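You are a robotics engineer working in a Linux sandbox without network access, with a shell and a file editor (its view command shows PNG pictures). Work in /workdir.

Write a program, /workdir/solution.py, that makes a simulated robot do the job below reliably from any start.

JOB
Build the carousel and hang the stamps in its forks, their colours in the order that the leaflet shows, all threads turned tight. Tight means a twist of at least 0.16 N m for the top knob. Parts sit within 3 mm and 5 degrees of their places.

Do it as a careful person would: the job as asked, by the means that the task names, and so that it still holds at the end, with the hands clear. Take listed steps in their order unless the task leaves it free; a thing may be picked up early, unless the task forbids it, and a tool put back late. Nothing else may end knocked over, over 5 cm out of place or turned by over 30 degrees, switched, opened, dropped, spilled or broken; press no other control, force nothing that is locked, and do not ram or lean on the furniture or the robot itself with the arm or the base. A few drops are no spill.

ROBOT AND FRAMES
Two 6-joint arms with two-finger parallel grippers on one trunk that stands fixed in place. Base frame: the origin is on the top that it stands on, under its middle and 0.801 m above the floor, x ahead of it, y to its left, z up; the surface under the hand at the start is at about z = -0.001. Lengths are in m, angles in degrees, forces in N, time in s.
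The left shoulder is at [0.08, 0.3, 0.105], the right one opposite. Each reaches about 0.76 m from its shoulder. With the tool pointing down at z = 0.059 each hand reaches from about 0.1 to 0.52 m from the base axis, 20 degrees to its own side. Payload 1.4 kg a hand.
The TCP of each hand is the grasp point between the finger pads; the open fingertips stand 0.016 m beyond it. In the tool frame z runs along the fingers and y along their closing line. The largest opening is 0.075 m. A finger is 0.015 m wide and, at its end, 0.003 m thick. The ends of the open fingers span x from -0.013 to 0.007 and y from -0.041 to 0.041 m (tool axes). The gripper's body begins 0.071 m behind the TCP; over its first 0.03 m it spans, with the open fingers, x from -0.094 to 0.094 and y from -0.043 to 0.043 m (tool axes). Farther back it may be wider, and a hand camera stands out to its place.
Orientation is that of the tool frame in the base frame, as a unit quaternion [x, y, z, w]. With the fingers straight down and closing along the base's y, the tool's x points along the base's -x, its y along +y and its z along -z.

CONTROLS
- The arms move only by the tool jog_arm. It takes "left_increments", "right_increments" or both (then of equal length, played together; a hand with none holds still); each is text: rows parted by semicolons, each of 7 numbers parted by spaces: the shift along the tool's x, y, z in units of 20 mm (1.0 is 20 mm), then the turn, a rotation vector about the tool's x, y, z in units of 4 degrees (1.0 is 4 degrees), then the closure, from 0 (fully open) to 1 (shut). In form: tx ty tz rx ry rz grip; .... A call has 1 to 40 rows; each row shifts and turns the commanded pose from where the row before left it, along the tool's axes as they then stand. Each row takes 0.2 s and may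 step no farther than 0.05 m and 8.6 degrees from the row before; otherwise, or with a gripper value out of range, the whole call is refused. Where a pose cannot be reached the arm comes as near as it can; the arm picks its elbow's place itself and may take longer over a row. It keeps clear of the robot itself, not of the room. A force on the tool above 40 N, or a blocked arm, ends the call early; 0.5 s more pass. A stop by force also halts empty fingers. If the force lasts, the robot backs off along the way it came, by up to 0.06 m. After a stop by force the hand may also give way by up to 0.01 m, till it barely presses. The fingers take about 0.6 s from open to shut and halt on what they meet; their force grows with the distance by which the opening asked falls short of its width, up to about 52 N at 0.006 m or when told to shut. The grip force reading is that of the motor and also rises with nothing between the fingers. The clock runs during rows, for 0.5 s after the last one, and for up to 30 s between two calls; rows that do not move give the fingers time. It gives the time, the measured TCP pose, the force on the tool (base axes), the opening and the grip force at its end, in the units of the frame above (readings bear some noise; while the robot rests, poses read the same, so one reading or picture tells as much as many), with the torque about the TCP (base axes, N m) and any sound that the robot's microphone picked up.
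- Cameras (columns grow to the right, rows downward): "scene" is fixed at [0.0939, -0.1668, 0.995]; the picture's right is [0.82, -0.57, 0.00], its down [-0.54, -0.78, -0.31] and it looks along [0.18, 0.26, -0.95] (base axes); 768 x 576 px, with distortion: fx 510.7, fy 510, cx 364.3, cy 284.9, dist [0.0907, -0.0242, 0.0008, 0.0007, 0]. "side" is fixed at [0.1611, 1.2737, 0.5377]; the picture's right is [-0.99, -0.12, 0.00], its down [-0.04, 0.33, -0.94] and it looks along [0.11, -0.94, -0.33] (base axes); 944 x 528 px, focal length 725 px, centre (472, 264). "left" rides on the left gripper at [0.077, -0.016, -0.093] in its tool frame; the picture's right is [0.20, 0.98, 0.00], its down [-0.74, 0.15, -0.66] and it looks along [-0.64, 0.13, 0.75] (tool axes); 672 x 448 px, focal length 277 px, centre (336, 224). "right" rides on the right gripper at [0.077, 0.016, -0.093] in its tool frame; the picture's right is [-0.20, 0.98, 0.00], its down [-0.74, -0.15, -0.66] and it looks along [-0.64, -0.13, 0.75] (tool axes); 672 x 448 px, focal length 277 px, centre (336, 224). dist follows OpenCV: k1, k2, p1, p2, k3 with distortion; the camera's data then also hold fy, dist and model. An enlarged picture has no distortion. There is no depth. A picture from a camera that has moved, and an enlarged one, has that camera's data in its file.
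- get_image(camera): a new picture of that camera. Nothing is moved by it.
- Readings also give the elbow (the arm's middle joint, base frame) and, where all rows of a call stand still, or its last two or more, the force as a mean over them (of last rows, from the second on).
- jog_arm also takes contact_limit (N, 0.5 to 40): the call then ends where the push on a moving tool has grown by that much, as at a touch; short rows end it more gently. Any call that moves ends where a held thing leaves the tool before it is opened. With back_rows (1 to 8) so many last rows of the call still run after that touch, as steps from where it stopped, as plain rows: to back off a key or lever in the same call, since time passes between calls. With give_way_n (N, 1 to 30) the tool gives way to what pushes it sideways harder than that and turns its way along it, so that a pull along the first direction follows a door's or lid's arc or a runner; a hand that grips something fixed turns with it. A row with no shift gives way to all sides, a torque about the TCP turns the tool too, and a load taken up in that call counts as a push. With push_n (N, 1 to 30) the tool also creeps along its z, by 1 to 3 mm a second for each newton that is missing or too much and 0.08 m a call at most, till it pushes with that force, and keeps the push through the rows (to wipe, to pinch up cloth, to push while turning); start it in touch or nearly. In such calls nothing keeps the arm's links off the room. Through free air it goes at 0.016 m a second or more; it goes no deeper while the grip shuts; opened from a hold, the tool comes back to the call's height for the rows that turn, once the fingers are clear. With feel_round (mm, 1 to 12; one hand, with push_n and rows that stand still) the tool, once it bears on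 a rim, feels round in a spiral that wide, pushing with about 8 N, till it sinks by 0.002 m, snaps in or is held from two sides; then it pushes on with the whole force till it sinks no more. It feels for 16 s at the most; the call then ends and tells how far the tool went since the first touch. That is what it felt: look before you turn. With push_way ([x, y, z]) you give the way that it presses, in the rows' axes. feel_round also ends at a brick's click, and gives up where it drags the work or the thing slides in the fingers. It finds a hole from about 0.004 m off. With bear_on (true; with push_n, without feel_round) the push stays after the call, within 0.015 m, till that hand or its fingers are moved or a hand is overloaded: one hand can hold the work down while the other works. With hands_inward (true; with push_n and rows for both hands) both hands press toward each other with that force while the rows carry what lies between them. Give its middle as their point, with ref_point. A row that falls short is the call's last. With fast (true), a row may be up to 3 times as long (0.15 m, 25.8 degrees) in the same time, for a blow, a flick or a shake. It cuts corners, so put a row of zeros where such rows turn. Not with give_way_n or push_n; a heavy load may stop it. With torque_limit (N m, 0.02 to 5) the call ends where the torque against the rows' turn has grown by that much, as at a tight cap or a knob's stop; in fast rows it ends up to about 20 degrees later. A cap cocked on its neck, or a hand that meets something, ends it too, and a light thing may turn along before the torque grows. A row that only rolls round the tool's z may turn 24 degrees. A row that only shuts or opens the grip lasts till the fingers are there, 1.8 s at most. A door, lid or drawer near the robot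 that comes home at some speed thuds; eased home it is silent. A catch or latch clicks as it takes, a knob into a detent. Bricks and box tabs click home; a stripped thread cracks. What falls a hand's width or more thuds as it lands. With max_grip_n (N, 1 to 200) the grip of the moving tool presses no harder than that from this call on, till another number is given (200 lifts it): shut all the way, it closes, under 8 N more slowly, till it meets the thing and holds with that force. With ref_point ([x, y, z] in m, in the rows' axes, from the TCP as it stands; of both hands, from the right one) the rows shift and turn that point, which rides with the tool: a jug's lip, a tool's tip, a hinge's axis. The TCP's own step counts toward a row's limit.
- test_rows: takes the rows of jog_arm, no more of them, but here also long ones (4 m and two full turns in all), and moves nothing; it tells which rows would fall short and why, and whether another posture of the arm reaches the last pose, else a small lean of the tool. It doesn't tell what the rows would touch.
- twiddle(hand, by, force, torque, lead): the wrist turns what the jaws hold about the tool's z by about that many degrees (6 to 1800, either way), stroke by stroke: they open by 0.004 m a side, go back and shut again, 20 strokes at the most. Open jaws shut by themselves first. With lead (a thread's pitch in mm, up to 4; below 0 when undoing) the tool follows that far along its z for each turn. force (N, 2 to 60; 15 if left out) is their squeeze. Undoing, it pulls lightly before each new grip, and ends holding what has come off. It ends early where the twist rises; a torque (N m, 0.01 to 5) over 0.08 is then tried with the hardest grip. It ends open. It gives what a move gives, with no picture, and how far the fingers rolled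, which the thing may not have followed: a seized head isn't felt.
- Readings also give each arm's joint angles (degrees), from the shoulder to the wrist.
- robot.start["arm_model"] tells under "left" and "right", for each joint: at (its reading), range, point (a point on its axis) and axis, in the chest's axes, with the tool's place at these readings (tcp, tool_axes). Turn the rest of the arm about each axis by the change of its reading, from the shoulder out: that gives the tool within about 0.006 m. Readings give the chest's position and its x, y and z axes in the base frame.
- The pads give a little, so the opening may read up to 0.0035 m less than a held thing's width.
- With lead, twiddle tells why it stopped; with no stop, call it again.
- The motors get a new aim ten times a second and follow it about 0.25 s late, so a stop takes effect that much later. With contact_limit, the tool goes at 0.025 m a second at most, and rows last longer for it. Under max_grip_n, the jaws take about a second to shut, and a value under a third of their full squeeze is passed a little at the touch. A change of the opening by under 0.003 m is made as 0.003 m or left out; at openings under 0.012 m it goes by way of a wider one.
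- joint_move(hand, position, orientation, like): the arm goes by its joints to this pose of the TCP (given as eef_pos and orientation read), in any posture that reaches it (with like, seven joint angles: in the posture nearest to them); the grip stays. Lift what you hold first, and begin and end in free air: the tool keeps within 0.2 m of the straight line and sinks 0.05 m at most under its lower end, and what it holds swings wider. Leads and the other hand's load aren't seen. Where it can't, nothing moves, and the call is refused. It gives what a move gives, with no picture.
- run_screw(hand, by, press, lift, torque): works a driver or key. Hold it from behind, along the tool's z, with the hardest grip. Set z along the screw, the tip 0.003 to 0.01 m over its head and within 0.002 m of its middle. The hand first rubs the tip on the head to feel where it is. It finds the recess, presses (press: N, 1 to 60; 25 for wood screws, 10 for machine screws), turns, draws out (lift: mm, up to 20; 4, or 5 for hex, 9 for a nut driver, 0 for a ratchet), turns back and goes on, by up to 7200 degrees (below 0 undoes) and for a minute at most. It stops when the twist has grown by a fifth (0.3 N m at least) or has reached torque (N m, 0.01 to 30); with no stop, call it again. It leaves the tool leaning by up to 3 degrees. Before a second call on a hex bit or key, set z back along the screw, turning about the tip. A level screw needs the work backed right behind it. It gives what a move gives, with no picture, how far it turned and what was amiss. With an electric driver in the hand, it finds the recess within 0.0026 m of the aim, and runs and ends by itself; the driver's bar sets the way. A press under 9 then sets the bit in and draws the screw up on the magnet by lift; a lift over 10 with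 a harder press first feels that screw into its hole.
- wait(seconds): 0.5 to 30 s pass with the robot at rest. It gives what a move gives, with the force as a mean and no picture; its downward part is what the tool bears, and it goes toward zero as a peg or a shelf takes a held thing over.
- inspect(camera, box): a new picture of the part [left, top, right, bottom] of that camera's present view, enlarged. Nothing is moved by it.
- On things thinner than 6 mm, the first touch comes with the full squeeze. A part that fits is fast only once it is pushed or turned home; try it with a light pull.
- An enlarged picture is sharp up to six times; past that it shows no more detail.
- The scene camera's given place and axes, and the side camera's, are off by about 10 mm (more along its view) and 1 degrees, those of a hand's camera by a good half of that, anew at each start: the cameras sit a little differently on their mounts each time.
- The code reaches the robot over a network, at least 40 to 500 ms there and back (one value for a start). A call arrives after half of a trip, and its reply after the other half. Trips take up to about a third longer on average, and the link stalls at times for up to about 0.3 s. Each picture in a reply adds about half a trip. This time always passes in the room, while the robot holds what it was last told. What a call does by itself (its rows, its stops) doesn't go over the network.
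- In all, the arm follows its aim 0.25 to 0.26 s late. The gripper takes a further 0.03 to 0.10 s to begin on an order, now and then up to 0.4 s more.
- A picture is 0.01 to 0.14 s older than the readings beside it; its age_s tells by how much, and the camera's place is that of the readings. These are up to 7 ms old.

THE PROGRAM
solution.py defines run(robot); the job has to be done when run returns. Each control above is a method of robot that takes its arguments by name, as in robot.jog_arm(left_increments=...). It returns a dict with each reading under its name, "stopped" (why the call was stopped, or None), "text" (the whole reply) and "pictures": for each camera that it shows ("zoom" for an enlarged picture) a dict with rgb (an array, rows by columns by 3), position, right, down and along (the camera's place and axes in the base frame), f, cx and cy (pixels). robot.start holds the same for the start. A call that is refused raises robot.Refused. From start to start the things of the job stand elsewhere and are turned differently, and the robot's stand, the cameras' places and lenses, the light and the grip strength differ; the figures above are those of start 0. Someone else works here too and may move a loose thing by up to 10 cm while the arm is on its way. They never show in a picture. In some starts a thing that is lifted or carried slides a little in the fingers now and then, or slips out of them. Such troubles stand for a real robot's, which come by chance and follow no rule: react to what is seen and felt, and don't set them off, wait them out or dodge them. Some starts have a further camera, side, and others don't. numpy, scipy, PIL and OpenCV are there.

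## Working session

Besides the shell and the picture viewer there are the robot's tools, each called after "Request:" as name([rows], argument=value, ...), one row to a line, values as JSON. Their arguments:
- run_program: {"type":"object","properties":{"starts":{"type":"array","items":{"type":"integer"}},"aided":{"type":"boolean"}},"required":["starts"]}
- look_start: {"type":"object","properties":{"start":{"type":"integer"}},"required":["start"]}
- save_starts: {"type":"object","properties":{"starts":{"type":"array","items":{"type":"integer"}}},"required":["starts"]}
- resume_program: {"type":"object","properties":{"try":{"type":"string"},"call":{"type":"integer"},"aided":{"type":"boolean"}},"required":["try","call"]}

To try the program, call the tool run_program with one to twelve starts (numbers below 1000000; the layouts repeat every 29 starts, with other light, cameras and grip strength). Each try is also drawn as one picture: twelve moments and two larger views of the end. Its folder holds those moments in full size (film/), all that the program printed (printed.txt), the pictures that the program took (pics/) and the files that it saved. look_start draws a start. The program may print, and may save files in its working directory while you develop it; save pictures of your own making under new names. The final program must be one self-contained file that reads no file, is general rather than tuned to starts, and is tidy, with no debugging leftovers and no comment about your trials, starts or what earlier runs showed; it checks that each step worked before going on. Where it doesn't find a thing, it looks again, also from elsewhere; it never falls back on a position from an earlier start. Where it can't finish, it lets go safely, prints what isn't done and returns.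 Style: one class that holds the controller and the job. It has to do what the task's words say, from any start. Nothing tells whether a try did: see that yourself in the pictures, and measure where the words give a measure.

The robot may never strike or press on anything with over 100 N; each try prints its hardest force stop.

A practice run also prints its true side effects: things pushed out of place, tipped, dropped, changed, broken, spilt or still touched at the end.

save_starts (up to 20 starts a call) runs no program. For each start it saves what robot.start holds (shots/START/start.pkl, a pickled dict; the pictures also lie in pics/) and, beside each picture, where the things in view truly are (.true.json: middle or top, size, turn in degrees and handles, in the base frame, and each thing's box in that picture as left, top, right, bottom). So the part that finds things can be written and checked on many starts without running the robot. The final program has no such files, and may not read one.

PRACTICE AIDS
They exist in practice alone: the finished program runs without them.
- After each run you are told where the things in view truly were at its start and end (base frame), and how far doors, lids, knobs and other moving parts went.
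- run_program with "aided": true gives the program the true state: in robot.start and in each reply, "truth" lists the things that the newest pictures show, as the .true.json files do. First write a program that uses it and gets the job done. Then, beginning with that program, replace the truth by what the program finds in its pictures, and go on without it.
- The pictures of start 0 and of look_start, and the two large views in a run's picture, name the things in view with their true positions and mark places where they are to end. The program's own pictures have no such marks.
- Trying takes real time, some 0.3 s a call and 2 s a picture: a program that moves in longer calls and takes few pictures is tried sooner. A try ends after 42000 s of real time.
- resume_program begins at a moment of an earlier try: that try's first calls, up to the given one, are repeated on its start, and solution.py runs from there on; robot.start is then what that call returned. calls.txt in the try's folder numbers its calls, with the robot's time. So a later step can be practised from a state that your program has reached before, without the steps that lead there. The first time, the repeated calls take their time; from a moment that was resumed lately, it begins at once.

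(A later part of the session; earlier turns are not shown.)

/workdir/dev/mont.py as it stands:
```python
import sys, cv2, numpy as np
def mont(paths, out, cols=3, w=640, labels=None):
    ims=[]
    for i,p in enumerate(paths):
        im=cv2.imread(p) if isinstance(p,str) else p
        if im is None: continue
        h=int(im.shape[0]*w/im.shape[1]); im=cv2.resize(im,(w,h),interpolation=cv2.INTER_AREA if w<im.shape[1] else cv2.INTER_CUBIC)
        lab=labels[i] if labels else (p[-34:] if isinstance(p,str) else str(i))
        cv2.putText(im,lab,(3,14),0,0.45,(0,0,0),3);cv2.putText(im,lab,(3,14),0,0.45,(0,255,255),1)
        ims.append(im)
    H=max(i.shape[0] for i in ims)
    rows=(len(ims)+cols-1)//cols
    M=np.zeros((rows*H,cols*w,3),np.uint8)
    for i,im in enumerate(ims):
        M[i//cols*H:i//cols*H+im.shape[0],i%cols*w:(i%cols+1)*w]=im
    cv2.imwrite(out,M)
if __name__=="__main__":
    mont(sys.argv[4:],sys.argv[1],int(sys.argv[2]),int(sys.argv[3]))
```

View /workdir/dev/m1.png

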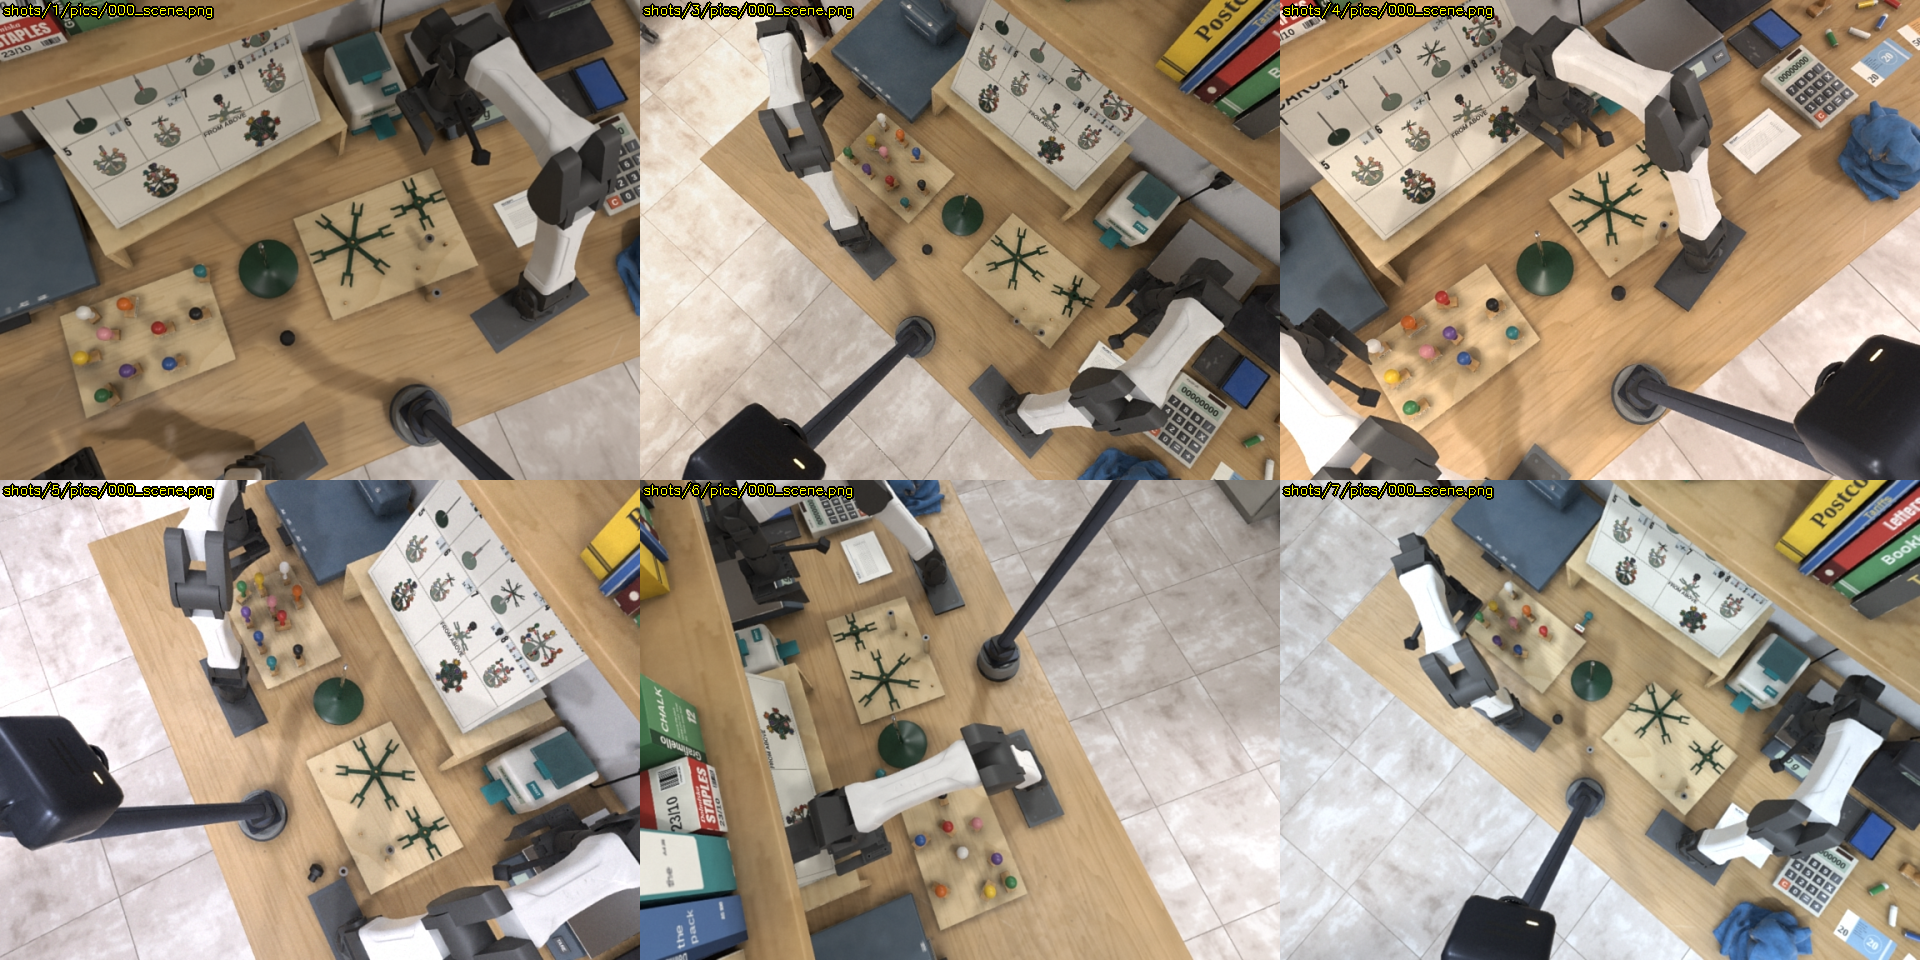

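```bash
cd /workdir; cat > dev/summ.py <<'EOF'
import json,glob,pickle,sys
import numpy as np
for s in map(int,sys.argv[1:]):
    T={}
    for f in glob.glob(f'shots/{s}/pics/*.true.json'):
        for t in json.load(open(f))['things']:
            if 'size' not in t: print('   ??',t); continue
            T[(t['name'],tuple(t['centre']))]=t
    st=pickle.load(open(f'shots/{s}/start.pkl','rb'))
    sc=st['pictures']['scene']
    print(s,'side' in st['pictures'] and st['pictures']['side']['position'],sc['position'],sc['f'],sc['rgb'].shape,st['left_eef_pos'],st['right_eef_pos'])
    print('   ',' | '.join(f"{t['name'][:7]} {t['centre']} {t['yaw']:.0f}"+(f" TILT {t['tilt']}" if t['tilt'] else '') for t in T.values() if t['name']!='office stamp'))
    S=[t for t in T.values() if t['name']=='office stamp']
    c=np.array([t['centre'] for t in S]); print('    stamps',len(S),c.min(0),c.max(0), 'mind %.3f'%min(np.linalg.norm(a-b) for i,a in enumerate(c) for b in c[:i]),[ (t['centre'],t['tilt'],t['size'],t['foot_top_z']) for t in S if t['tilt']])
EOF
python3 dev/summ.py 0 1 3 4 5 6 7 8 9 10 11 12 13 14
```

```text
0 [0.1611 1.2737 0.5377] [ 0.0939 -0.1668  0.995 ] 510.7 (576, 768, 3) [0.3991, 0.2972, 0.1146] [0.3977, -0.2974, 0.131]
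    carouse [0.381, 0.091, 0.102] 78 | spacer  [0.21, -0.082, 0.041] -9 | large w [0.338, -0.091, 0.016] -101 | spacer  [0.229, -0.22, 0.041] -63 | small w [0.337, -0.251, 0.016] -101 | top kno [0.231, 0.126, 0.015] 153
    stamps 10 [0.333 0.223 0.041] [0.455 0.477 0.041] mind 0.049 []
1 [-0.2989 -0.47    0.4638] [0.1706 0.1438 1.0648] 658.4 (576, 768, 3) [0.1585, 0.5392, 0.1318] [0.3985, -0.2976, 0.1306]
    carouse [0.384, 0.1, 0.102] 168 | spacer  [0.169, -0.141, 0.033] 38 | large w [0.339, -0.07, 0.016] -100 | spacer  [0.261, -0.187, 0.041] -132 | small w [0.34, -0.23, 0.016] -100 | top kno [0.245, 0.138, 0.015] -160
    stamps 10 [0.315 0.215 0.041] [0.478 0.472 0.041] mind 0.055 []
3 [-0.6659  0.8883  0.6738] [ 0.0886 -0.0128  1.0725] 453.5 (576, 768, 3) [0.1873, 0.6265, 0.1208] [0.3989, -0.2971, 0.1307]
    carouse [0.325, 0.157, 0.098] 77 | spacer  [0.22, -0.147, 0.029] -100 | large w [0.35, -0.036, 0.012] -85 | spacer  [0.245, -0.206, 0.037] -151 | small w [0.385, -0.21, 0.012] -155 | top kno [0.182, 0.15, 0.011] -113
    stamps 10 [0.204 0.284 0.037] [0.346 0.511 0.037] mind 0.050 []
4 [0.2793 0.7727 0.481 ] [0.016  0.1214 1.0292] 623.9 (576, 768, 3) [0.3987, 0.2974, 0.1331] [0.3979, -0.2974, 0.1308]
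    carouse [0.303, -0.081, 0.098] -110 | spacer  [0.153, -0.284, 0.036] 95 | large w [0.283, -0.27, 0.011] -106 | spacer  [0.156, -0.417, 0.036] 92 | small w [0.269, -0.429, 0.011] -106 | top kno [0.147, -0.127, 0.011] -110
    stamps 10 [0.254 0.05  0.036] [0.44  0.276 0.036] mind 0.051 []
5 [-0.321   0.8196  0.5021] [ 0.0408 -0.1546  1.0458] 550.9 (576, 768, 3) [0.159, 0.54, 0.1314] [0.3983, -0.2971, 0.131]
    carouse [0.273, 0.163, 0.101] -161 | spacer  [0.1, -0.177, 0.032] -93 | large w [0.265, -0.027, 0.015] -90 | spacer  [0.201, -0.182, 0.04] -99 | small w [0.294, -0.185, 0.015] -90 | top kno [0.05, -0.156, 0.011] 72 TILT 71
    stamps 10 [0.165 0.3   0.04 ] [0.301 0.516 0.04 ] mind 0.046 []
   ?? {'name': 'postage label printer print button', 'centre': [0.535, -0.234, 0.088], 'handles': [[0.535, -0.234, 0.09]], 'moves': 'slides', 'axis': [0.0, 0.0, -1.0], 'now': -0.0, 'shut_open': [0.0, 0.002]}
   ?? {'name': 'postage label printer print button', 'centre': [0.535, -0.234, 0.088], 'handles': [[0.535, -0.234, 0.09]], 'moves': 'slides', 'axis': [0.0, 0.0, -1.0], 'now': -0.0, 'shut_open': [0.0, 0.002], 'box': [133, 177, 147, 195]}
   ?? {'name': 'postage label printer print button', 'centre': [0.535, -0.234, 0.088], 'handles': [[0.535, -0.234, 0.09]], 'moves': 'slides', 'axis': [0.0, 0.0, -1.0], 'now': -0.0, 'shut_open': [0.0, 0.002], 'box': [407, 279, 422, 297]}
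   ?? {'name': 'postage label printer print button', 'centre': [0.535, -0.234, 0.088], 'handles': [[0.535, -0.234, 0.09]], 'moves': 'slides', 'axis': [0.0, 0.0, -1.0], 'now': -0.0, 'shut_open': [0.0, 0.002]}
6 [-0.6859  1.8838  0.9247] [0.3085 0.4108 1.0004] 512.7 (576, 768, 3) [0.3981, 0.2972, 0.1322] [0.3983, -0.2976, 0.131]
    carouse [0.304, 0.118, 0.095] -85 | spacer  [0.16, -0.096, 0.033] -29 | large w [0.289, -0.057, 0.008] -90 | spacer  [0.219, -0.192, 0.033] 53 | small w [0.318, -0.214, 0.008] -90
    stamps 10 [0.195 0.188 0.003] [0.363 0.49  0.033] mind 0.047 [([0.363, 0.188, 0.003], 88, [0.028, 0.024, 0.068], [-0.011, 0.016])]
7 [0.5732 0.9328 0.4923] [0.0778 0.0408 1.0859] 460.7 (576, 768, 3) [0.1589, 0.54, 0.1318] [0.3983, -0.2974, 0.1308]
    carouse [0.278, 0.178, 0.097] -7 | spacer  [0.113, 0.065, 0.028] 104 | large w [0.31, -0.031, 0.011] -8 | spacer  [0.158, -0.199, 0.036] -95 | small w [0.286, -0.208, 0.011] -97 | top kno [0.13, 0.189, 0.011] 174
    stamps 10 [0.168 0.295 0.005] [0.406 0.558 0.036] mind 0.049 [([0.406, 0.295, 0.005], 88, [0.028, 0.024, 0.068], [-0.008, 0.019])]
8 [-0.3827 -0.5536  1.1041] [ 0.2516 -0.3352  1.3756] 709.0 (576, 768, 3) [0.3973, 0.2972, 0.1342] [0.3976, -0.2976, 0.1321]
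    carouse [0.306, -0.026, 0.096] -96 | spacer  [0.139, -0.358, 0.001] 96 TILT 90 | large w [0.319, -0.211, 0.01] -94 | spacer  [0.213, -0.394, 0.035] 122 | small w [0.364, -0.394, 0.01] -14 | top kno [0.197, -0.162, 0.017] 30
    stamps 10 [0.243 0.108 0.035] [0.401 0.351 0.035] mind 0.045 []
9 [-0.2778  0.9054  0.3339] [-0.0411 -0.0169  1.0363] 561.3 (576, 768, 3) [0.1585, 0.5392, 0.1322] [0.3987, -0.2974, 0.1309]
    carouse [0.326, 0.229, 0.094] -45 | spacer  [0.161, 0.017, 0.025] 43 | large w [0.308, 0.036, 0.008] -93 | spacer  [0.23, -0.132, 0.033] -93 | small w [0.329, -0.122, 0.008] -93 | top kno [0.188, 0.249, 0.007] 176
    stamps 10 [0.228 0.368 0.033] [0.376 0.602 0.033] mind 0.049 []
10 [-0.3564 -0.4137  0.5454] [0.0439 0.2174 1.0603] 588.2 (576, 768, 3) [0.1586, 0.539, 0.1319] [0.3985, -0.2982, 0.1312]
    carouse [0.311, 0.148, 0.098] -91 | spacer  [0.165, 0.022, 0.029] -102 | large w [0.325, -0.059, 0.012] -100 | spacer  [0.229, -0.165, 0.037] 14 | small w [0.327, -0.219, 0.012] -100 | top kno [0.188, -0.111, 0.02] 93
    stamps 10 [0.27  0.297 0.037] [0.417 0.531 0.037] mind 0.045 []
11 [0.5296 1.3703 0.4522] [-0.021   0.023   1.0736] 574.8 (576, 768, 3) [0.1871, 0.6263, 0.1197] [0.3977, -0.2975, 0.1309]
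    carouse [0.268, 0.127, 0.098] 68 | spacer  [0.144, -0.203, 0.029] -125 | large w [0.286, -0.066, 0.012] -90 | spacer  [0.227, -0.205, 0.037] -113 | small w [0.316, -0.223, 0.012] -90 | top kno [0.127, 0.216, 0.011] -139
    stamps 10 [0.187 0.263 0.037] [0.33  0.48  0.037] mind 0.050 []
12 [-0.5033  2.5661  1.0369] [ 0.2708 -0.1466  1.0438] 517.1 (576, 768, 3) [0.3989, 0.2972, 0.1296] [0.398, -0.2974, 0.131]
    carouse [0.355, 0.105, 0.096] -91 | spacer  [0.196, 0.149, 0.027] -91 | large w [0.309, -0.094, 0.01] -99 | spacer  [0.21, -0.23, 0.035] -89 | small w [0.312, -0.28, 0.01] -127 | top kno [0.145, -0.094, 0.01] -84
    stamps 10 [0.273 0.197 0.035] [0.43  0.463 0.035] mind 0.054 []
13 [0.3881 1.0286 0.3247] [0.1121 0.0041 1.0951] 492.6 (576, 768, 3) [0.1581, 0.5396, 0.1308] [0.3981, -0.2978, 0.131]
    carouse [0.306, 0.224, 0.096] -85 | spacer  [0.171, 0.083, 0.027] 139 | large w [0.338, 0.038, 0.01] -80 | spacer  [0.248, -0.14, 0.035] -66 | small w [0.395, -0.112, 0.01] -80 | top kno [0.184, 0.013, 0.01] 166
    stamps 10 [0.161 0.344 0.035] [0.346 0.585 0.035] mind 0.052 []
14 [0.4741 0.9368 0.499 ] [-0.0392 -0.0898  1.0431] 484.7 (576, 768, 3) [0.1589, 0.5398, 0.1397] [0.3986, -0.2972, 0.1309]
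    carouse [0.305, 0.135, 0.099] -76 | spacer  [0.119, -0.012, 0.029] 45 | large w [0.28, -0.058, 0.012] -93 | spacer  [0.155, -0.205, 0.037] -114 | small w [0.303, -0.216, 0.012] -93 | top kno [0.155, -0.092, 0.02] -13
    stamps 10 [0.198 0.273 0.037] [0.345 0.507 0.037] mind 0.055 []
```

View /workdir/dev/m2.png

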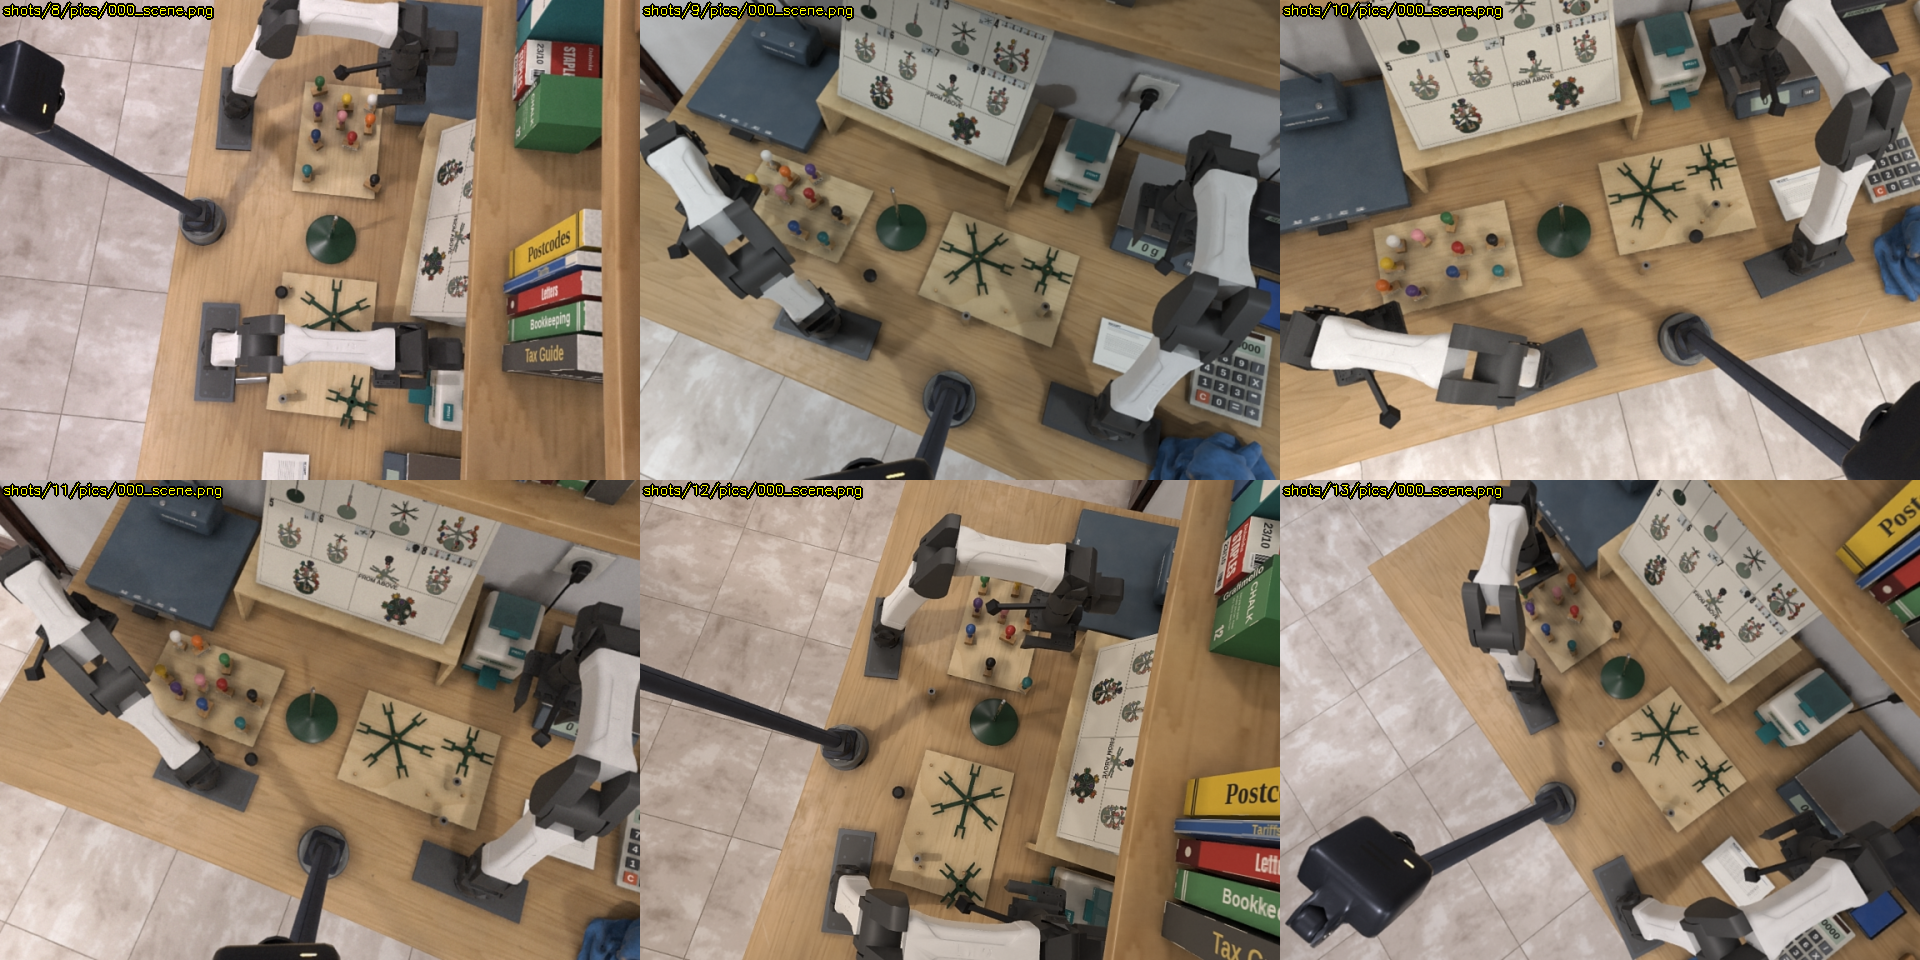

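```bash
cd /workdir; cat > solution.py <<'EOF'
import numpy as np, time, pickle, os
def run(robot):
    log=[]
    print(os.getcwd(), os.listdir('.'), os.cpu_count())
    def jog(rows,**k):
        t=time.time()
        r=robot.jog_arm(left_increments='; '.join(' '.join('%.4f'%x for x in w) for w in rows),**k)
        print(len(rows),rows[0],'| t',r['time_s'],r['left_eef_pos'],r['left_orientation'],r['left_joint angles'],r['left_contact_force'],r['left_width'],r['stopped'],list(r['pictures']),'%.2f'%(time.time()-t))
        return r
    r=jog([[0,0,0,0,0,0,0]])
    print(r['text']); print(r.keys())
    jog([[0,0,0,0,0,0,0]]*5)
    jog([[0,0,-0.5,0,0,0,0]]*3)
    jog([[0,0,0,0,0,0,0]]*2)
    jog([[0,0,0,0,0,0,0]]*2)
    for i in range(10): jog([[0.05,0,0,0,0,0,0]])
    for i in range(14): jog([[-0.05,0,0,0,0,0,0]])
    for i in range(10): jog([[0,0.05,0,0,0,0,0]])
    for i in range(14): jog([[0,-0.05,0,0,0,0,0]])
    jog([[1,0,0,0,0,0,0]]*4)
    jog([[0,0,0,0,0,0,0]]*2)
    jog([[-1,0,0,0,0,0,0]]*4)
    jog([[0,0,0,0,0,0,0]]*40)
    t=time.time(); r=robot.get_image(camera='left'); print(time.time()-t, r['text'], r.keys())
    t=time.time(); r=robot.inspect(camera='left',box=[224,130,448,280]); print(time.time()-t, r['text'], {k:v for k,v in r['pictures']['zoom'].items() if k!='rgb'})
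    jog([[0,0,0,0,0,0,0.7]])
    robot.get_image(camera='left')
    jog([[0,0,0,0,0,0,1]])
    robot.get_image(camera='left')
    r=robot.inspect(camera='left',box=[280,160,392,235]); print(r['text'], {k:v for k,v in r['pictures']['zoom'].items() if k!='rgb'})
    r=robot.inspect(camera='side',box=[280,130,460,340])
    r=robot.test_rows(left_increments='0 0 -5 0 0 0 0'); print(r)
    r=robot.wait(seconds=0.5); print(r['text'])
EOF
```

```text
(no output)
```

Request:
run_program(starts=[0])

```text
start 0: the program ran to its end; ended at 69 s after 67 calls; force stops 0; side effects: none; picture: runs/003_start0/film.png
truly, at the start (base frame, m): carousel foot middle [0.381, 0.091, 0.102], turned 78.0 degrees; spacer tube middle [0.21, -0.082, 0.041], turned -9.0 degrees; large wheel middle [0.338, -0.091, 0.016], turned -101.0 degrees; office stamp middle [0.386, 0.31, 0.041], turned -101.0 degrees; office stamp middle [0.455, 0.359, 0.041], turned 15.0 degrees; office stamp middle [0.413, 0.451, 0.041], turned -101.0 degrees; office stamp middle [0.372, 0.477, 0.041], turned 75.0 degrees; office stamp middle [0.338, 0.337, 0.041], turned 78.0 degrees; office stamp middle [0.372, 0.239, 0.041], turned -101.0 degrees; spacer tube middle [0.229, -0.22, 0.041], turned -63.0 degrees; small wheel middle [0.337, -0.251, 0.016], turned -101.0 degrees; office stamp middle [0.404, 0.384, 0.041], turned -59.0 degrees; office stamp middle [0.333, 0.393, 0.041], turned -101.0 degrees; office stamp middle [0.435, 0.223, 0.041], turned -4.0 degrees; office stamp middle [0.443, 0.311, 0.041], turned -128.0 degrees; top knob middle [0.231, 0.126, 0.015], turned 153.0 degrees
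truly, at the end (base frame, m): carousel foot middle [0.381, 0.091, 0.102], turned 78.0 degrees; spacer tube middle [0.21, -0.082, 0.041], turned -9.0 degrees; large wheel middle [0.338, -0.091, 0.016], turned -101.0 degrees; office stamp middle [0.386, 0.31, 0.041], turned -101.0 degrees; office stamp middle [0.455, 0.359, 0.041], turned 15.0 degrees; office stamp middle [0.413, 0.451, 0.041], turned -101.0 degrees; office stamp middle [0.372, 0.477, 0.041], turned 75.0 degrees; office stamp middle [0.338, 0.337, 0.041], turned 78.0 degrees; office stamp middle [0.372, 0.239, 0.041], turned -101.0 degrees; spacer tube middle [0.229, -0.22, 0.041], turned -63.0 degrees; small wheel middle [0.337, -0.251, 0.016], turned -101.0 degrees; office stamp middle [0.404, 0.384, 0.041], turned -59.0 degrees; office stamp middle [0.333, 0.393, 0.041], turned -101.0 degrees; office stamp middle [0.435, 0.223, 0.041], turned -4.0 degrees; office stamp middle [0.443, 0.311, 0.041], turned -128.0 degrees; top knob middle [0.231, 0.126, 0.015], turned 153.0 degrees
7.0, 0.8, -3.2] 0.075 None [] 1.08
40 [0, 0, 0, 0, 0, 0, 0] | t 63.3 [0.4043, 0.2913, 0.144] [-0.002, 1.0, -0.002, 0.006] [1.1, 26.3, 0.0, 67.6, 85.4, 89.7, 1.3] [-6.1, -0.1, -2.5] 0.075 None [] 5.31
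0.7181148529052734 taken dict_keys(['stopped', 'text', 'taken', 'pictures'])
0.535651683807373 2.99 times; it has an f, cx and cy of its own {'position': array([0.3255, 0.2757, 0.2377]), 'right': array([-0.206 ,  0.9785, -0.0083]), 'down': array([0.7309, 0.1595, 0.6635]), 'along': array([ 0.6506,  0.1306, -0.7481]), 'f': 826.8, 'cx': 336.0, 'cy': 280.7, 'age_s': 0.038}
1 [0, 0, 0, 0, 0, 0, 0.7] | t 65.2 [0.4042, 0.2914, 0.1436] [-0.001, 1.0, -0.002, 0.004] [1.2, 26.4, 0.0, 67.6, 85.5, 89.8, 1.3] [2.2, -0.6, 0.9] 0.0221 None [] 0.93
1 [0, 0, 0, 0, 0, 0, 1] | t 66.6 [0.4042, 0.2914, 0.1436] [-0.001, 1.0, -0.002, 0.004] [1.1, 26.4, 0.0, 67.6, 85.5, 89.8, 1.3] [-0.1, 0.0, -1.1] 0.0 None [] 0.79
5.97 times; it has an f, cx and cy of its own {'position': array([0.3256, 0.2758, 0.2374]), 'right': array([-0.2056,  0.9786, -0.0067]), 'down': array([0.7324, 0.1584, 0.6621]), 'along': array([ 0.649 ,  0.1312, -0.7494]), 'f': 1653.5, 'cx': 336.0, 'cy': 382.3, 'age_s': 0.027}
{'stopped': None, 'text': 'left hand would fall short: row 1 (row 1: joint 4 at its end (1 is at the shoulder); short by 0.092 m and 0.0 degrees; no clear posture reaches the last pose from here; it does with the tool turned by [21.0, -21.0, 0.0] degrees about the base axes)', 'left hand would fall short': 'row 1 (row 1: joint 4 at its end (1 is at the shoulder); short by 0.092 m and 0.0 degrees; no clear posture reaches the last pose from here; it does with the tool turned by [21.0, -21.0, 0.0] degrees about the base axes)', 'pictures': {}}
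time_s: 69.0
left_eef_pos: [0.4042, 0.2914, 0.1436]
left_orientation: [-0.001, 1.0, -0.002, 0.004]
left_contact_force: [-0.7, -0.2, 0.1]
left_mean force: [-0.23, -0.04, 0.0]
left_torque: [-0.01, 0.02, -0.02]
left_width: 0.0
left_grasp_force: 39.8
left_joint angles: [1.1, 26.4, 0.0, 67.6, 85.5, 89.8, 1.3]
left_elbow: [0.197, 0.2971, 0.3419]
right_eef_pos: [0.3977, -0.2973, 0.131]
right_orientation: [0.002, 1.0, 0.002, 0.0]
right_contact_force: [0.1, 0.2, -0.1]
right_mean force: [0.05, -0.2, 0.08]
right_torque: [-0.01, -0.01, 0.01]
right_width: 0.075
right_grasp_force: 0.1
right_joint angles: [0.3, 24.8, 0.0, 72.8, 82.4, 89.7, 0.5]
right_elbow: [0.1912, -0.2989, 0.345]
chest position: [0.0, 0.0, 0.105]
chest axes: [[1.0, 0.0, 0.0], [0.0, 1.0, 0.0], [0.0, 0.0, 1.0]]
```

```bash
cd /workdir; cat runs/003*/printed.txt | cut -c1-260; ls runs/003*/pics
```

```text
/workdir/runs/003_start0 ['.link', 'solution.py', 'printed.txt', 'pics'] 2
1 [0, 0, 0, 0, 0, 0, 0] | t 0.9 [0.3992, 0.297, 0.1146] [-0.002, 1.0, -0.003, 0.004] [0.3, 24.5, 0.0, 77.0, 78.1, 89.7, 0.5] [0.6, -0.1, 0.3] 0.075 None [] 0.61
time_s: 0.9
left_eef_pos: [0.3992, 0.297, 0.1146]
left_orientation: [-0.002, 1.0, -0.003, 0.004]
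left_contact_force: [0.6, -0.1, 0.3]
left_mean force: [0.39, 0.01, -0.34]
left_torque: [-0.02, 0.01, -0.02]
left_width: 0.075
left_grasp_force: 0.1
left_joint angles: [0.3, 24.5, 0.0, 77.0, 78.1, 89.7, 0.5]
left_elbow: [0.189, 0.299, 0.3449]
right_eef_pos: [0.3977, -0.2973, 0.131]
right_orientation: [0.002, 1.0, 0.002, 0.0]
right_contact_force: [0.2, -0.1, 0.6]
right_mean force: [-0.3, -0.31, -0.05]
right_torque: [0.02, 0.0, -0.03]
right_width: 0.075
right_grasp_force: 0.0
right_joint angles: [0.3, 24.8, 0.0, 72.8, 82.4, 89.7, 0.5]
right_elbow: [0.1912, -0.2989, 0.345]
left joints allow a turn about the tool's z of: [120.0, -120.0]
chest position: [0.0, 0.0, 0.105]
chest axes: [[1.0, 0.0, 0.0], [0.0, 1.0, 0.0], [0.0, 0.0, 1.0]]
dict_keys(['stopped', 'text', 'time_s', 'left_eef_pos', 'left_orientation', 'left_contact_force', 'left_mean force', 'left_torque', 'left_width', 'left_grasp_force', 'left_joint angles', 'left_elbow', 'right_eef_pos', 'right_orientation', 'right_contact_force'
5 [0, 0, 0, 0, 0, 0, 0] | t 2.6 [0.3992, 0.297, 0.1146] [-0.002, 1.0, -0.003, 0.004] [0.3, 24.5, 0.0, 77.0, 78.1, 89.7, 0.5] [0.9, -0.3, 0.7] 0.075 None [] 1.06
3 [0, 0, -0.5, 0, 0, 0, 0] | t 3.9 [0.3996, 0.2973, 0.1447] [-0.003, 1.0, -0.003, 0.006] [0.3, 25.1, 0.0, 69.2, 85.0, 89.7, 0.5] [-6.6, 1.7, -3.3] 0.075 None [] 0.85
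2 [0, 0, 0, 0, 0, 0, 0] | t 5.0 [0.3997, 0.2973, 0.1447] [-0.003, 1.0, -0.003, 0.006] [0.3, 25.1, 0.0, 69.2, 85.0, 89.7, 0.5] [-5.5, 0.1, -2.2] 0.075 None [] 0.65
2 [0, 0, 0, 0, 0, 0, 0] | t 6.1 [0.3997, 0.2973, 0.1447] [-0.003, 1.0, -0.003, 0.006] [0.3, 25.1, 0.0, 69.2, 85.0, 89.7, 0.5] [-5.6, -0.1, -2.7] 0.075 None [] 0.99
1 [0.05, 0, 0, 0, 0, 0, 0] | t 7.1 [0.3984, 0.297, 0.144] [-0.002, 1.0, -0.003, 0.003] [0.3, 25.0, 0.0, 69.5, 85.0, 89.7, 0.6] [4.3, -0.6, 2.7] 0.075 None [] 0.60
1 [0.05, 0, 0, 0, 0, 0, 0] | t 8.0 [0.3971, 0.2974, 0.1436] [-0.003, 1.0, -0.003, 0.002] [0.2, 25.0, 0.0, 69.8, 85.1, 89.7, 0.5] [3.1, 1.0, -0.7] 0.075 None [] 0.61
1 [0.05, 0, 0, 0, 0, 0, 0] | t 8.9 [0.3963, 0.2974, 0.144] [-0.003, 1.0, -0.003, 0.002] [0.2, 24.7, 0.0, 70.0, 85.1, 89.7, 0.5] [5.2, -0.4, 2.8] 0.075 None [] 0.65
1 [0.05, 0, 0, 0, 0, 0, 0] | t 9.8 [0.3949, 0.297, 0.1442] [-0.002, 1.0, -0.003, 0.001] [0.3, 24.4, 0.0, 70.4, 85.1, 89.7, 0.6] [5.9, -0.6, 1.7] 0.075 None [] 0.65
1 [0.05, 0, 0, 0, 0, 0, 0] | t 11.0 [0.3935, 0.2971, 0.1446] [-0.003, 1.0, -0.003, 0.001] [0.3, 24.1, 0.0, 70.7, 85.1, 89.7, 0.5] [5.6, -0.9, 2.9] 0.075 None [] 0.81
1 [0.05, 0, 0, 0, 0, 0, 0] | t 11.9 [0.3921, 0.2975, 0.144] [-0.003, 1.0, -0.003, 0.0] [0.2, 23.8, 0.0, 71.4, 84.8, 89.7, 0.5] [4.9, -0.1, 2.7] 0.075 None [] 0.88
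1 [0.05, 0, 0, 0, 0, 0, 0] | t 12.8 [0.3916, 0.2972, 0.1444] [-0.002, 1.0, -0.003, 0.001] [0.3, 23.7, 0.0, 71.5, 84.8, 89.7, 0.5] [5.5, -0.1, 2.3] 0.075 None [] 0.59
1 [0.05, 0, 0, 0, 0, 0, 0] | t 13.7 [0.3901, 0.2975, 0.1439] [-0.002, 1.0, -0.003, 0.001] [0.2, 23.3, 0.0, 72.1, 84.5, 89.7, 0.5] [5.7, -1.0, 1.0] 0.075 None [] 0.60
1 [0.05, 0, 0, 0, 0, 0, 0] | t 14.6 [0.3897, 0.2972, 0.1444] [-0.002, 1.0, -0.003, 0.001] [0.3, 23.2, 0.0, 72.2, 84.5, 89.7, 0.5] [5.4, 0.3, 2.0] 0.075 None [] 0.56
1 [0.05, 0, 0, 0, 0, 0, 0] | t 15.5 [0.3885, 0.2971, 0.1438] [-0.002, 1.0, -0.003, 0.001] [0.2, 22.9, 0.0, 72.7, 84.3, 89.7, 0.5] [5.6, -1.1, 1.3] 0.075 None [] 0.61
1 [-0.05, 0, 0, 0, 0, 0, 0] | t 16.5 [0.3893, 0.2972, 0.1445] [-0.002, 1.0, -0.002, 0.002] [0.3, 22.9, 0.0, 72.5, 84.4, 89.7, 0.5] [-3.2, -0.2, -2.1] 0.075 None [] 0.58
1 [-0.05, 0, 0, 0, 0, 0, 0] | t 17.4 [0.3902, 0.2972, 0.1447] [-0.003, 1.0, -0.003, 0.004] [0.3, 23.0, 0.0, 72.2, 84.4, 89.7, 0.5] [-6.2, -0.6, -2.0] 0.075 None [] 0.78
1 [-0.05, 0, 0, 0, 0, 0, 0] | t 18.3 [0.3915, 0.2971, 0.1452] [-0.003, 1.0, -0.003, 0.004] [0.3, 23.2, 0.0, 71.8, 84.4, 89.7, 0.5] [-6.0, 0.0, -4.3] 0.075 None [] 0.52
1 [-0.05, 0, 0, 0, 0, 0, 0] | t 19.2 [0.3917, 0.2969, 0.1451] [-0.002, 1.0, -0.003, 0.005] [0.3, 23.2, 0.0, 71.8, 84.4, 89.7, 0.5] [-1.6, -0.1, 0.0] 0.075 None [] 0.50
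1 [-0.05, 0, 0, 0, 0, 0, 0] | t 20.2 [0.3932, 0.297, 0.1445] [-0.003, 1.0, -0.003, 0.004] [0.3, 23.6, 0.0, 71.5, 84.4, 89.7, 0.5] [-5.8, -0.8, -2.6] 0.075 None [] 0.53
1 [-0.05, 0, 0, 0, 0, 0, 0] | t 21.1 [0.3955, 0.2975, 0.1445] [-0.003, 1.0, -0.003, 0.005] [0.3, 24.1, 0.0, 70.7, 84.6, 89.7, 0.5] [-6.2, -0.1, -3.6] 0.075 None [] 0.54
1 [-0.05, 0, 0, 0, 0, 0, 0] | t 22.0 [0.3961, 0.2972, 0.1448] [-0.003, 1.0, -0.003, 0.005] [0.3, 24.2, 0.0, 70.4, 84.7, 89.7, 0.5] [-5.8, -1.1, -1.7] 0.075 None [] 0.53
1 [-0.05, 0, 0, 0, 0, 0, 0] | t 22.9 [0.3972, 0.2975, 0.145] [-0.003, 1.0, -0.003, 0.005] [0.2, 24.5, 0.0, 70.0, 84.9, 89.7, 0.5] [-6.3, -0.8, -3.1] 0.075 None [] 0.79
1 [-0.05, 0, 0, 0, 0, 0, 0] | t 23.8 [0.3979, 0.2973, 0.1451] [-0.003, 1.0, -0.003, 0.005] [0.3, 24.7, 0.0, 69.7, 85.0, 89.7, 0.5] [-4.8, 0.5, -2.7] 0.075 None [] 0.53
1 [-0.05, 0, 0, 0, 0, 0, 0] | t 24.7 [0.3995, 0.2972, 0.1447] [-0.003, 1.0, -0.003, 0.005] [0.3, 25.1, 0.0, 69.2, 85.0, 89.7, 0.5] [-5.7, -0.7, -3.3] 0.075 None [] 0.53
1 [-0.05, 0, 0, 0, 0, 0, 0] | t 25.7 [0.4006, 0.2975, 0.1449] [-0.003, 1.0, -0.003, 0.005] [0.2, 25.4, 0.0, 68.7, 85.2, 89.7, 0.5] [-6.1, -0.5, -2.5] 0.075 None [] 0.54
1 [-0.05, 0, 0, 0, 0, 0, 0] | t 26.6 [0.401, 0.2973, 0.1451] [-0.003, 1.0, -0.003, 0.005] [0.3, 25.6, 0.0, 68.5, 85.4, 89.7, 0.6] [-6.0, -0.5, -4.4] 0.075 None [] 0.58
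1 [-0.05, 0, 0, 0, 0, 0, 0] | t 27.5 [0.402, 0.2977, 0.1454] [-0.003, 1.0, -0.003, 0.005] [0.2, 25.8, 0.0, 68.0, 85.5, 89.7, 0.5] [-5.0, -0.4, -2.6] 0.075 None [] 0.58
1 [-0.05, 0, 0, 0, 0, 0, 0] | t 28.4 [0.4039, 0.2977, 0.1456] [-0.003, 1.0, -0.003, 0.005] [0.2, 26.3, 0.0, 67.3, 85.8, 89.7, 0.5] [-6.1, -1.0, -2.7] 0.075 None [] 0.86
1 [0, 0.05, 0, 0, 0, 0, 0] | t 29.3 [0.4037, 0.2978, 0.1453] [-0.003, 1.0, -0.003, 0.005] [0.2, 26.3, 0.0, 67.4, 85.7, 89.7, 0.5] [0.0, -0.7, 2.0] 0.075 None [] 0.61
1 [0, 0.05, 0, 0, 0, 0, 0] | t 30.2 [0.4037, 0.2982, 0.145] [-0.003, 1.0, -0.003, 0.005] [0.1, 26.3, 0.0, 67.4, 85.7, 89.7, 0.5] [-1.3, 0.0, 0.8] 0.075 None [] 0.63
1 [0, 0.05, 0, 0, 0, 0, 0] | t 31.2 [0.4034, 0.3002, 0.1454] [-0.004, 1.0, -0.003, 0.005] [-0.2, 26.3, 0.0, 67.4, 85.8, 89.7, 0.3] [0.9, -1.3, 0.4] 0.075 None [] 0.62
1 [0, 0.05, 0, 0, 0, 0, 0] | t 32.1 [0.4036, 0.3011, 0.1452] [-0.004, 1.0, -0.003, 0.005] [-0.3, 26.3, 0.0, 67.4, 85.7, 89.7, 0.2] [-0.1, 0.0, 0.6] 0.075 None [] 0.59
1 [0, 0.05, 0, 0, 0, 0, 0] | t 33.0 [0.4038, 0.3018, 0.1451] [-0.004, 1.0, -0.003, 0.005] [-0.4, 26.3, 0.0, 67.4, 85.7, 89.7, 0.1] [-0.8, -1.4, 0.2] 0.075 None [] 0.65
1 [0, 0.05, 0, 0, 0, 0, 0] | t 33.9 [0.4038, 0.3027, 0.1451] [-0.004, 1.0, -0.003, 0.005] [-0.6, 26.3, 0.0, 67.4, 85.7, 89.7, 0.0] [-0.7, -0.8, 1.1] 0.075 None [] 0.89
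1 [0, 0.05, 0, 0, 0, 0, 0] | t 34.9 [0.4033, 0.3037, 0.1447] [-0.004, 1.0, -0.003, 0.004] [-0.7, 26.3, 0.0, 67.5, 85.7, 89.7, -0.2] [4.1, -0.9, 1.7] 0.075 None [] 0.65
1 [0, 0.05, 0, 0, 0, 0, 0] | t 35.8 [0.403, 0.3048, 0.1447] [-0.004, 1.0, -0.003, 0.003] [-0.9, 26.3, 0.0, 67.6, 85.8, 89.7, -0.4] [0.3, 0.0, 0.3] 0.075 None [] 0.65
1 [0, 0.05, 0, 0, 0, 0, 0] | t 36.7 [0.403, 0.306, 0.1447] [-0.004, 1.0, -0.003, 0.003] [-1.0, 26.3, 0.0, 67.6, 85.8, 89.7, -0.5] [1.7, -0.3, 0.8] 0.075 None [] 0.59
1 [0, 0.05, 0, 0, 0, 0, 0] | t 37.6 [0.4029, 0.3069, 0.1449] [-0.004, 1.0, -0.003, 0.003] [-1.2, 26.3, 0.0, 67.5, 85.8, 89.7, -0.7] [0.0, -0.8, 0.4] 0.075 None [] 0.59
1 [0, -0.05, 0, 0, 0, 0, 0] | t 38.5 [0.4038, 0.3062, 0.1451] [-0.003, 1.0, -0.002, 0.005] [-1.1, 26.3, 0.0, 67.3, 85.8, 89.7, -0.6] [0.9, 0.1, -0.4] 0.075 None [] 0.57
1 [0, -0.05, 0, 0, 0, 0, 0] | t 39.4 [0.4038, 0.3055, 0.1451] [-0.003, 1.0, -0.003, 0.004] [-1.0, 26.3, 0.0, 67.3, 85.8, 89.7, -0.6] [-2.3, 0.0, -0.4] 0.075 None [] 0.80
1 [0, -0.05, 0, 0, 0, 0, 0] | t 40.3 [0.4031, 0.3051, 0.1445] [-0.003, 1.0, -0.003, 0.003] [-0.9, 26.3, 0.0, 67.5, 85.7, 89.7, -0.6] [2.4, 0.3, 2.4] 0.075 None [] 0.53
1 [0, -0.05, 0, 0, 0, 0, 0] | t 41.2 [0.4029, 0.3048, 0.1445] [-0.002, 1.0, -0.003, 0.003] [-0.8, 26.3, 0.0, 67.5, 85.8, 89.7, -0.6] [3.6, -0.5, 1.8] 0.075 None [] 0.57
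1 [0, -0.05, 0, 0, 0, 0, 0] | t 42.1 [0.4029, 0.3036, 0.1441] [-0.001, 1.0, -0.003, 0.003] [-0.7, 26.3, 0.0, 67.6, 85.7, 89.7, -0.6] [0.2, 1.1, 0.2] 0.075 None [] 0.59
1 [0, -0.05, 0, 0, 0, 0, 0] | t 43.1 [0.4033, 0.3029, 0.1447] [0.0, 1.0, -0.003, 0.003] [-0.6, 26.3, 0.0, 67.4, 85.8, 89.7, -0.5] [-4.6, -0.2, -3.3] 0.075 None [] 0.62
1 [0, -0.05, 0, 0, 0, 0, 0] | t 44.0 [0.4034, 0.3023, 0.1451] [0.0, 1.0, -0.003, 0.004] [-0.4, 26.3, 0.0, 67.4, 85.8, 89.7, -0.4] [-0.7, 1.3, -0.9] 0.075 None [] 0.63
1 [0, -0.05, 0, 0, 0, 0, 0] | t 44.9 [0.4033, 0.3007, 0.1449] [0.0, 1.0, -0.003, 0.004] [-0.2, 26.3, 0.0, 67.4, 85.8, 89.7, -0.2] [-3.1, 0.5, -2.1] 0.075 None [] 0.87
1 [0, -0.05, 0, 0, 0, 0, 0] | t 45.8 [0.403, 0.2994, 0.1446] [0.0, 1.0, -0.003, 0.003] [0.0, 26.3, 0.0, 67.5, 85.8, 89.7, 0.0] [3.8, 1.1, 1.6] 0.075 None [] 0.56
1 [0, -0.05, 0, 0, 0, 0, 0] | t 46.7 [0.4035, 0.2982, 0.1455] [0.0, 1.0, -0.003, 0.004] [0.2, 26.3, 0.0, 67.3, 85.9, 89.7, 0.2] [5.0, 1.5, 0.8] 0.075 None [] 0.58
1 [0, -0.05, 0, 0, 0, 0, 0] | t 47.6 [0.4033, 0.2966, 0.1451] [0.0, 1.0, -0.003, 0.004] [0.4, 26.3, 0.0, 67.3, 85.9, 89.7, 0.4] [0.4, 0.4, 0.1] 0.075 None [] 0.57
1 [0, -0.05, 0, 0, 0, 0, 0] | t 48.6 [0.4033, 0.2957, 0.1453] [0.0, 1.0, -0.003, 0.004] [0.5, 26.3, 0.0, 67.3, 85.9, 89.7, 0.5] [0.8, 1.1, 0.0] 0.075 None [] 0.56
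1 [0, -0.05, 0, 0, 0, 0, 0] | t 49.5 [0.4033, 0.2951, 0.1454] [0.0, 1.0, -0.003, 0.004] [0.6, 26.3, 0.0, 67.3, 85.9, 89.7, 0.6] [1.6, 0.5, -0.5] 0.075 None [] 0.60
1 [0, -0.05, 0, 0, 0, 0, 0] | t 50.4 [0.403, 0.2942, 0.1446] [0.0, 1.0, -0.003, 0.003] [0.7, 26.3, 0.0, 67.6, 85.8, 89.7, 0.8] [4.6, 0.1, 3.3] 0.075 None [] 0.89
4 [1, 0, 0, 0, 0, 0, 0] | t 51.9 [0.3223, 0.2923, 0.1439] [0.0, 1.0, -0.002, 0.001] [1.3, 7.5, 0.0, 92.3, 80.1, 89.7, 1.3] [5.6, 1.7, 2.4] 0.075 None [] 1.12
2 [0, 0, 0, 0, 0, 0, 0] | t 53.0 [0.3219, 0.2923, 0.1436] [0.0, 1.0, -0.002, 0.001] [1.3, 7.4, 0.0, 92.5, 80.0, 89.7, 1.3] [4.7, 0.9, 1.7] 0.075 None [] 0.71
4 [-1, 0, 0, 0, 0, 0, 0] | t 54.5 [0.4038, 0.2913, 0.144] [-0.002, 1.0, -0.002, 0.006] [1.1, 26.2, 0.0, 67.8, 85.3, 89.7, 1.3] [-7.0, 0.8, -3.2] 0.075 None [] 1.08
40 [0, 0, 0, 0, 0, 0, 0] | t 63.3 [0.4043, 0.2913, 0.144] [-0.002, 1.0, -0.002, 0.006] [1.1, 26.3, 0.0, 67.6, 85.4, 89.7, 1.3] [-6.1, -0.1, -2.5] 0.075 None [] 5.31
0.7181148529052734 taken dict_keys(['stopped', 'text', 'taken', 'pictures'])
0.535651683807373 2.99 times; it has an f, cx and cy of its own {'position': array([0.3255, 0.2757, 0.2377]), 'right': array([-0.206 ,  0.9785, -0.0083]), 'down': array([0.7309, 0.1595, 0.6635]), 'along': array([ 0.6506,  0.1306, -0.7481]), 'f': 826.8, 'cx': 3
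1 [0, 0, 0, 0, 0, 0, 0.7] | t 65.2 [0.4042, 0.2914, 0.1436] [-0.001, 1.0, -0.002, 0.004] [1.2, 26.4, 0.0, 67.6, 85.5, 89.8, 1.3] [2.2, -0.6, 0.9] 0.0221 None [] 0.93
1 [0, 0, 0, 0, 0, 0, 1] | t 66.6 [0.4042, 0.2914, 0.1436] [-0.001, 1.0, -0.002, 0.004] [1.1, 26.4, 0.0, 67.6, 85.5, 89.8, 1.3] [-0.1, 0.0, -1.1] 0.0 None [] 0.79
5.97 times; it has an f, cx and cy of its own {'position': array([0.3256, 0.2758, 0.2374]), 'right': array([-0.2056,  0.9786, -0.0067]), 'down': array([0.7324, 0.1584, 0.6621]), 'along': array([ 0.649 ,  0.1312, -0.7494]), 'f': 1653.5, 'cx': 336.0, 'cy': 382.3
{'stopped': None, 'text': 'left hand would fall short: row 1 (row 1: joint 4 at its end (1 is at the shoulder); short by 0.092 m and 0.0 degrees; no clear posture reaches the last pose from here; it does with the tool turned by [21.0, -21.0, 0.0] degrees about
time_s: 69.0
left_eef_pos: [0.4042, 0.2914, 0.1436]
left_orientation: [-0.001, 1.0, -0.002, 0.004]
left_contact_force: [-0.7, -0.2, 0.1]
left_mean force: [-0.23, -0.04, 0.0]
left_torque: [-0.01, 0.02, -0.02]
left_width: 0.0
left_grasp_force: 39.8
left_joint angles: [1.1, 26.4, 0.0, 67.6, 85.5, 89.8, 1.3]
left_elbow: [0.197, 0.2971, 0.3419]
right_eef_pos: [0.3977, -0.2973, 0.131]
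right_orientation: [0.002, 1.0, 0.002, 0.0]
right_contact_force: [0.1, 0.2, -0.1]
right_mean force: [0.05, -0.2, 0.08]
right_torque: [-0.01, -0.01, 0.01]
right_width: 0.075
right_grasp_force: 0.1
right_joint angles: [0.3, 24.8, 0.0, 72.8, 82.4, 89.7, 0.5]
right_elbow: [0.1912, -0.2989, 0.345]
chest position: [0.0, 0.0, 0.105]
chest axes: [[1.0, 0.0, 0.0], [0.0, 1.0, 0.0], [0.0, 0.0, 1.0]]
000_left.json
000_left.png
000_right.json
000_right.png
000_scene.json
000_scene.png
000_side.json
000_side.png
069_left.json
069_left.png
070_zoom.json
070_zoom.png
072_left.json
072_left.png
074_left.json
074_left.png
075_zoom.json
075_zoom.png
076_zoom.json
076_zoom.png
```

```bash
cd /workdir; python3 dev/mont.py dev/m1.png 3 640 runs/003_start0/pics/0{69_left,72_left,74_left,70_zoom,75_zoom,76_zoom}.png
```

```text
(no output)
```

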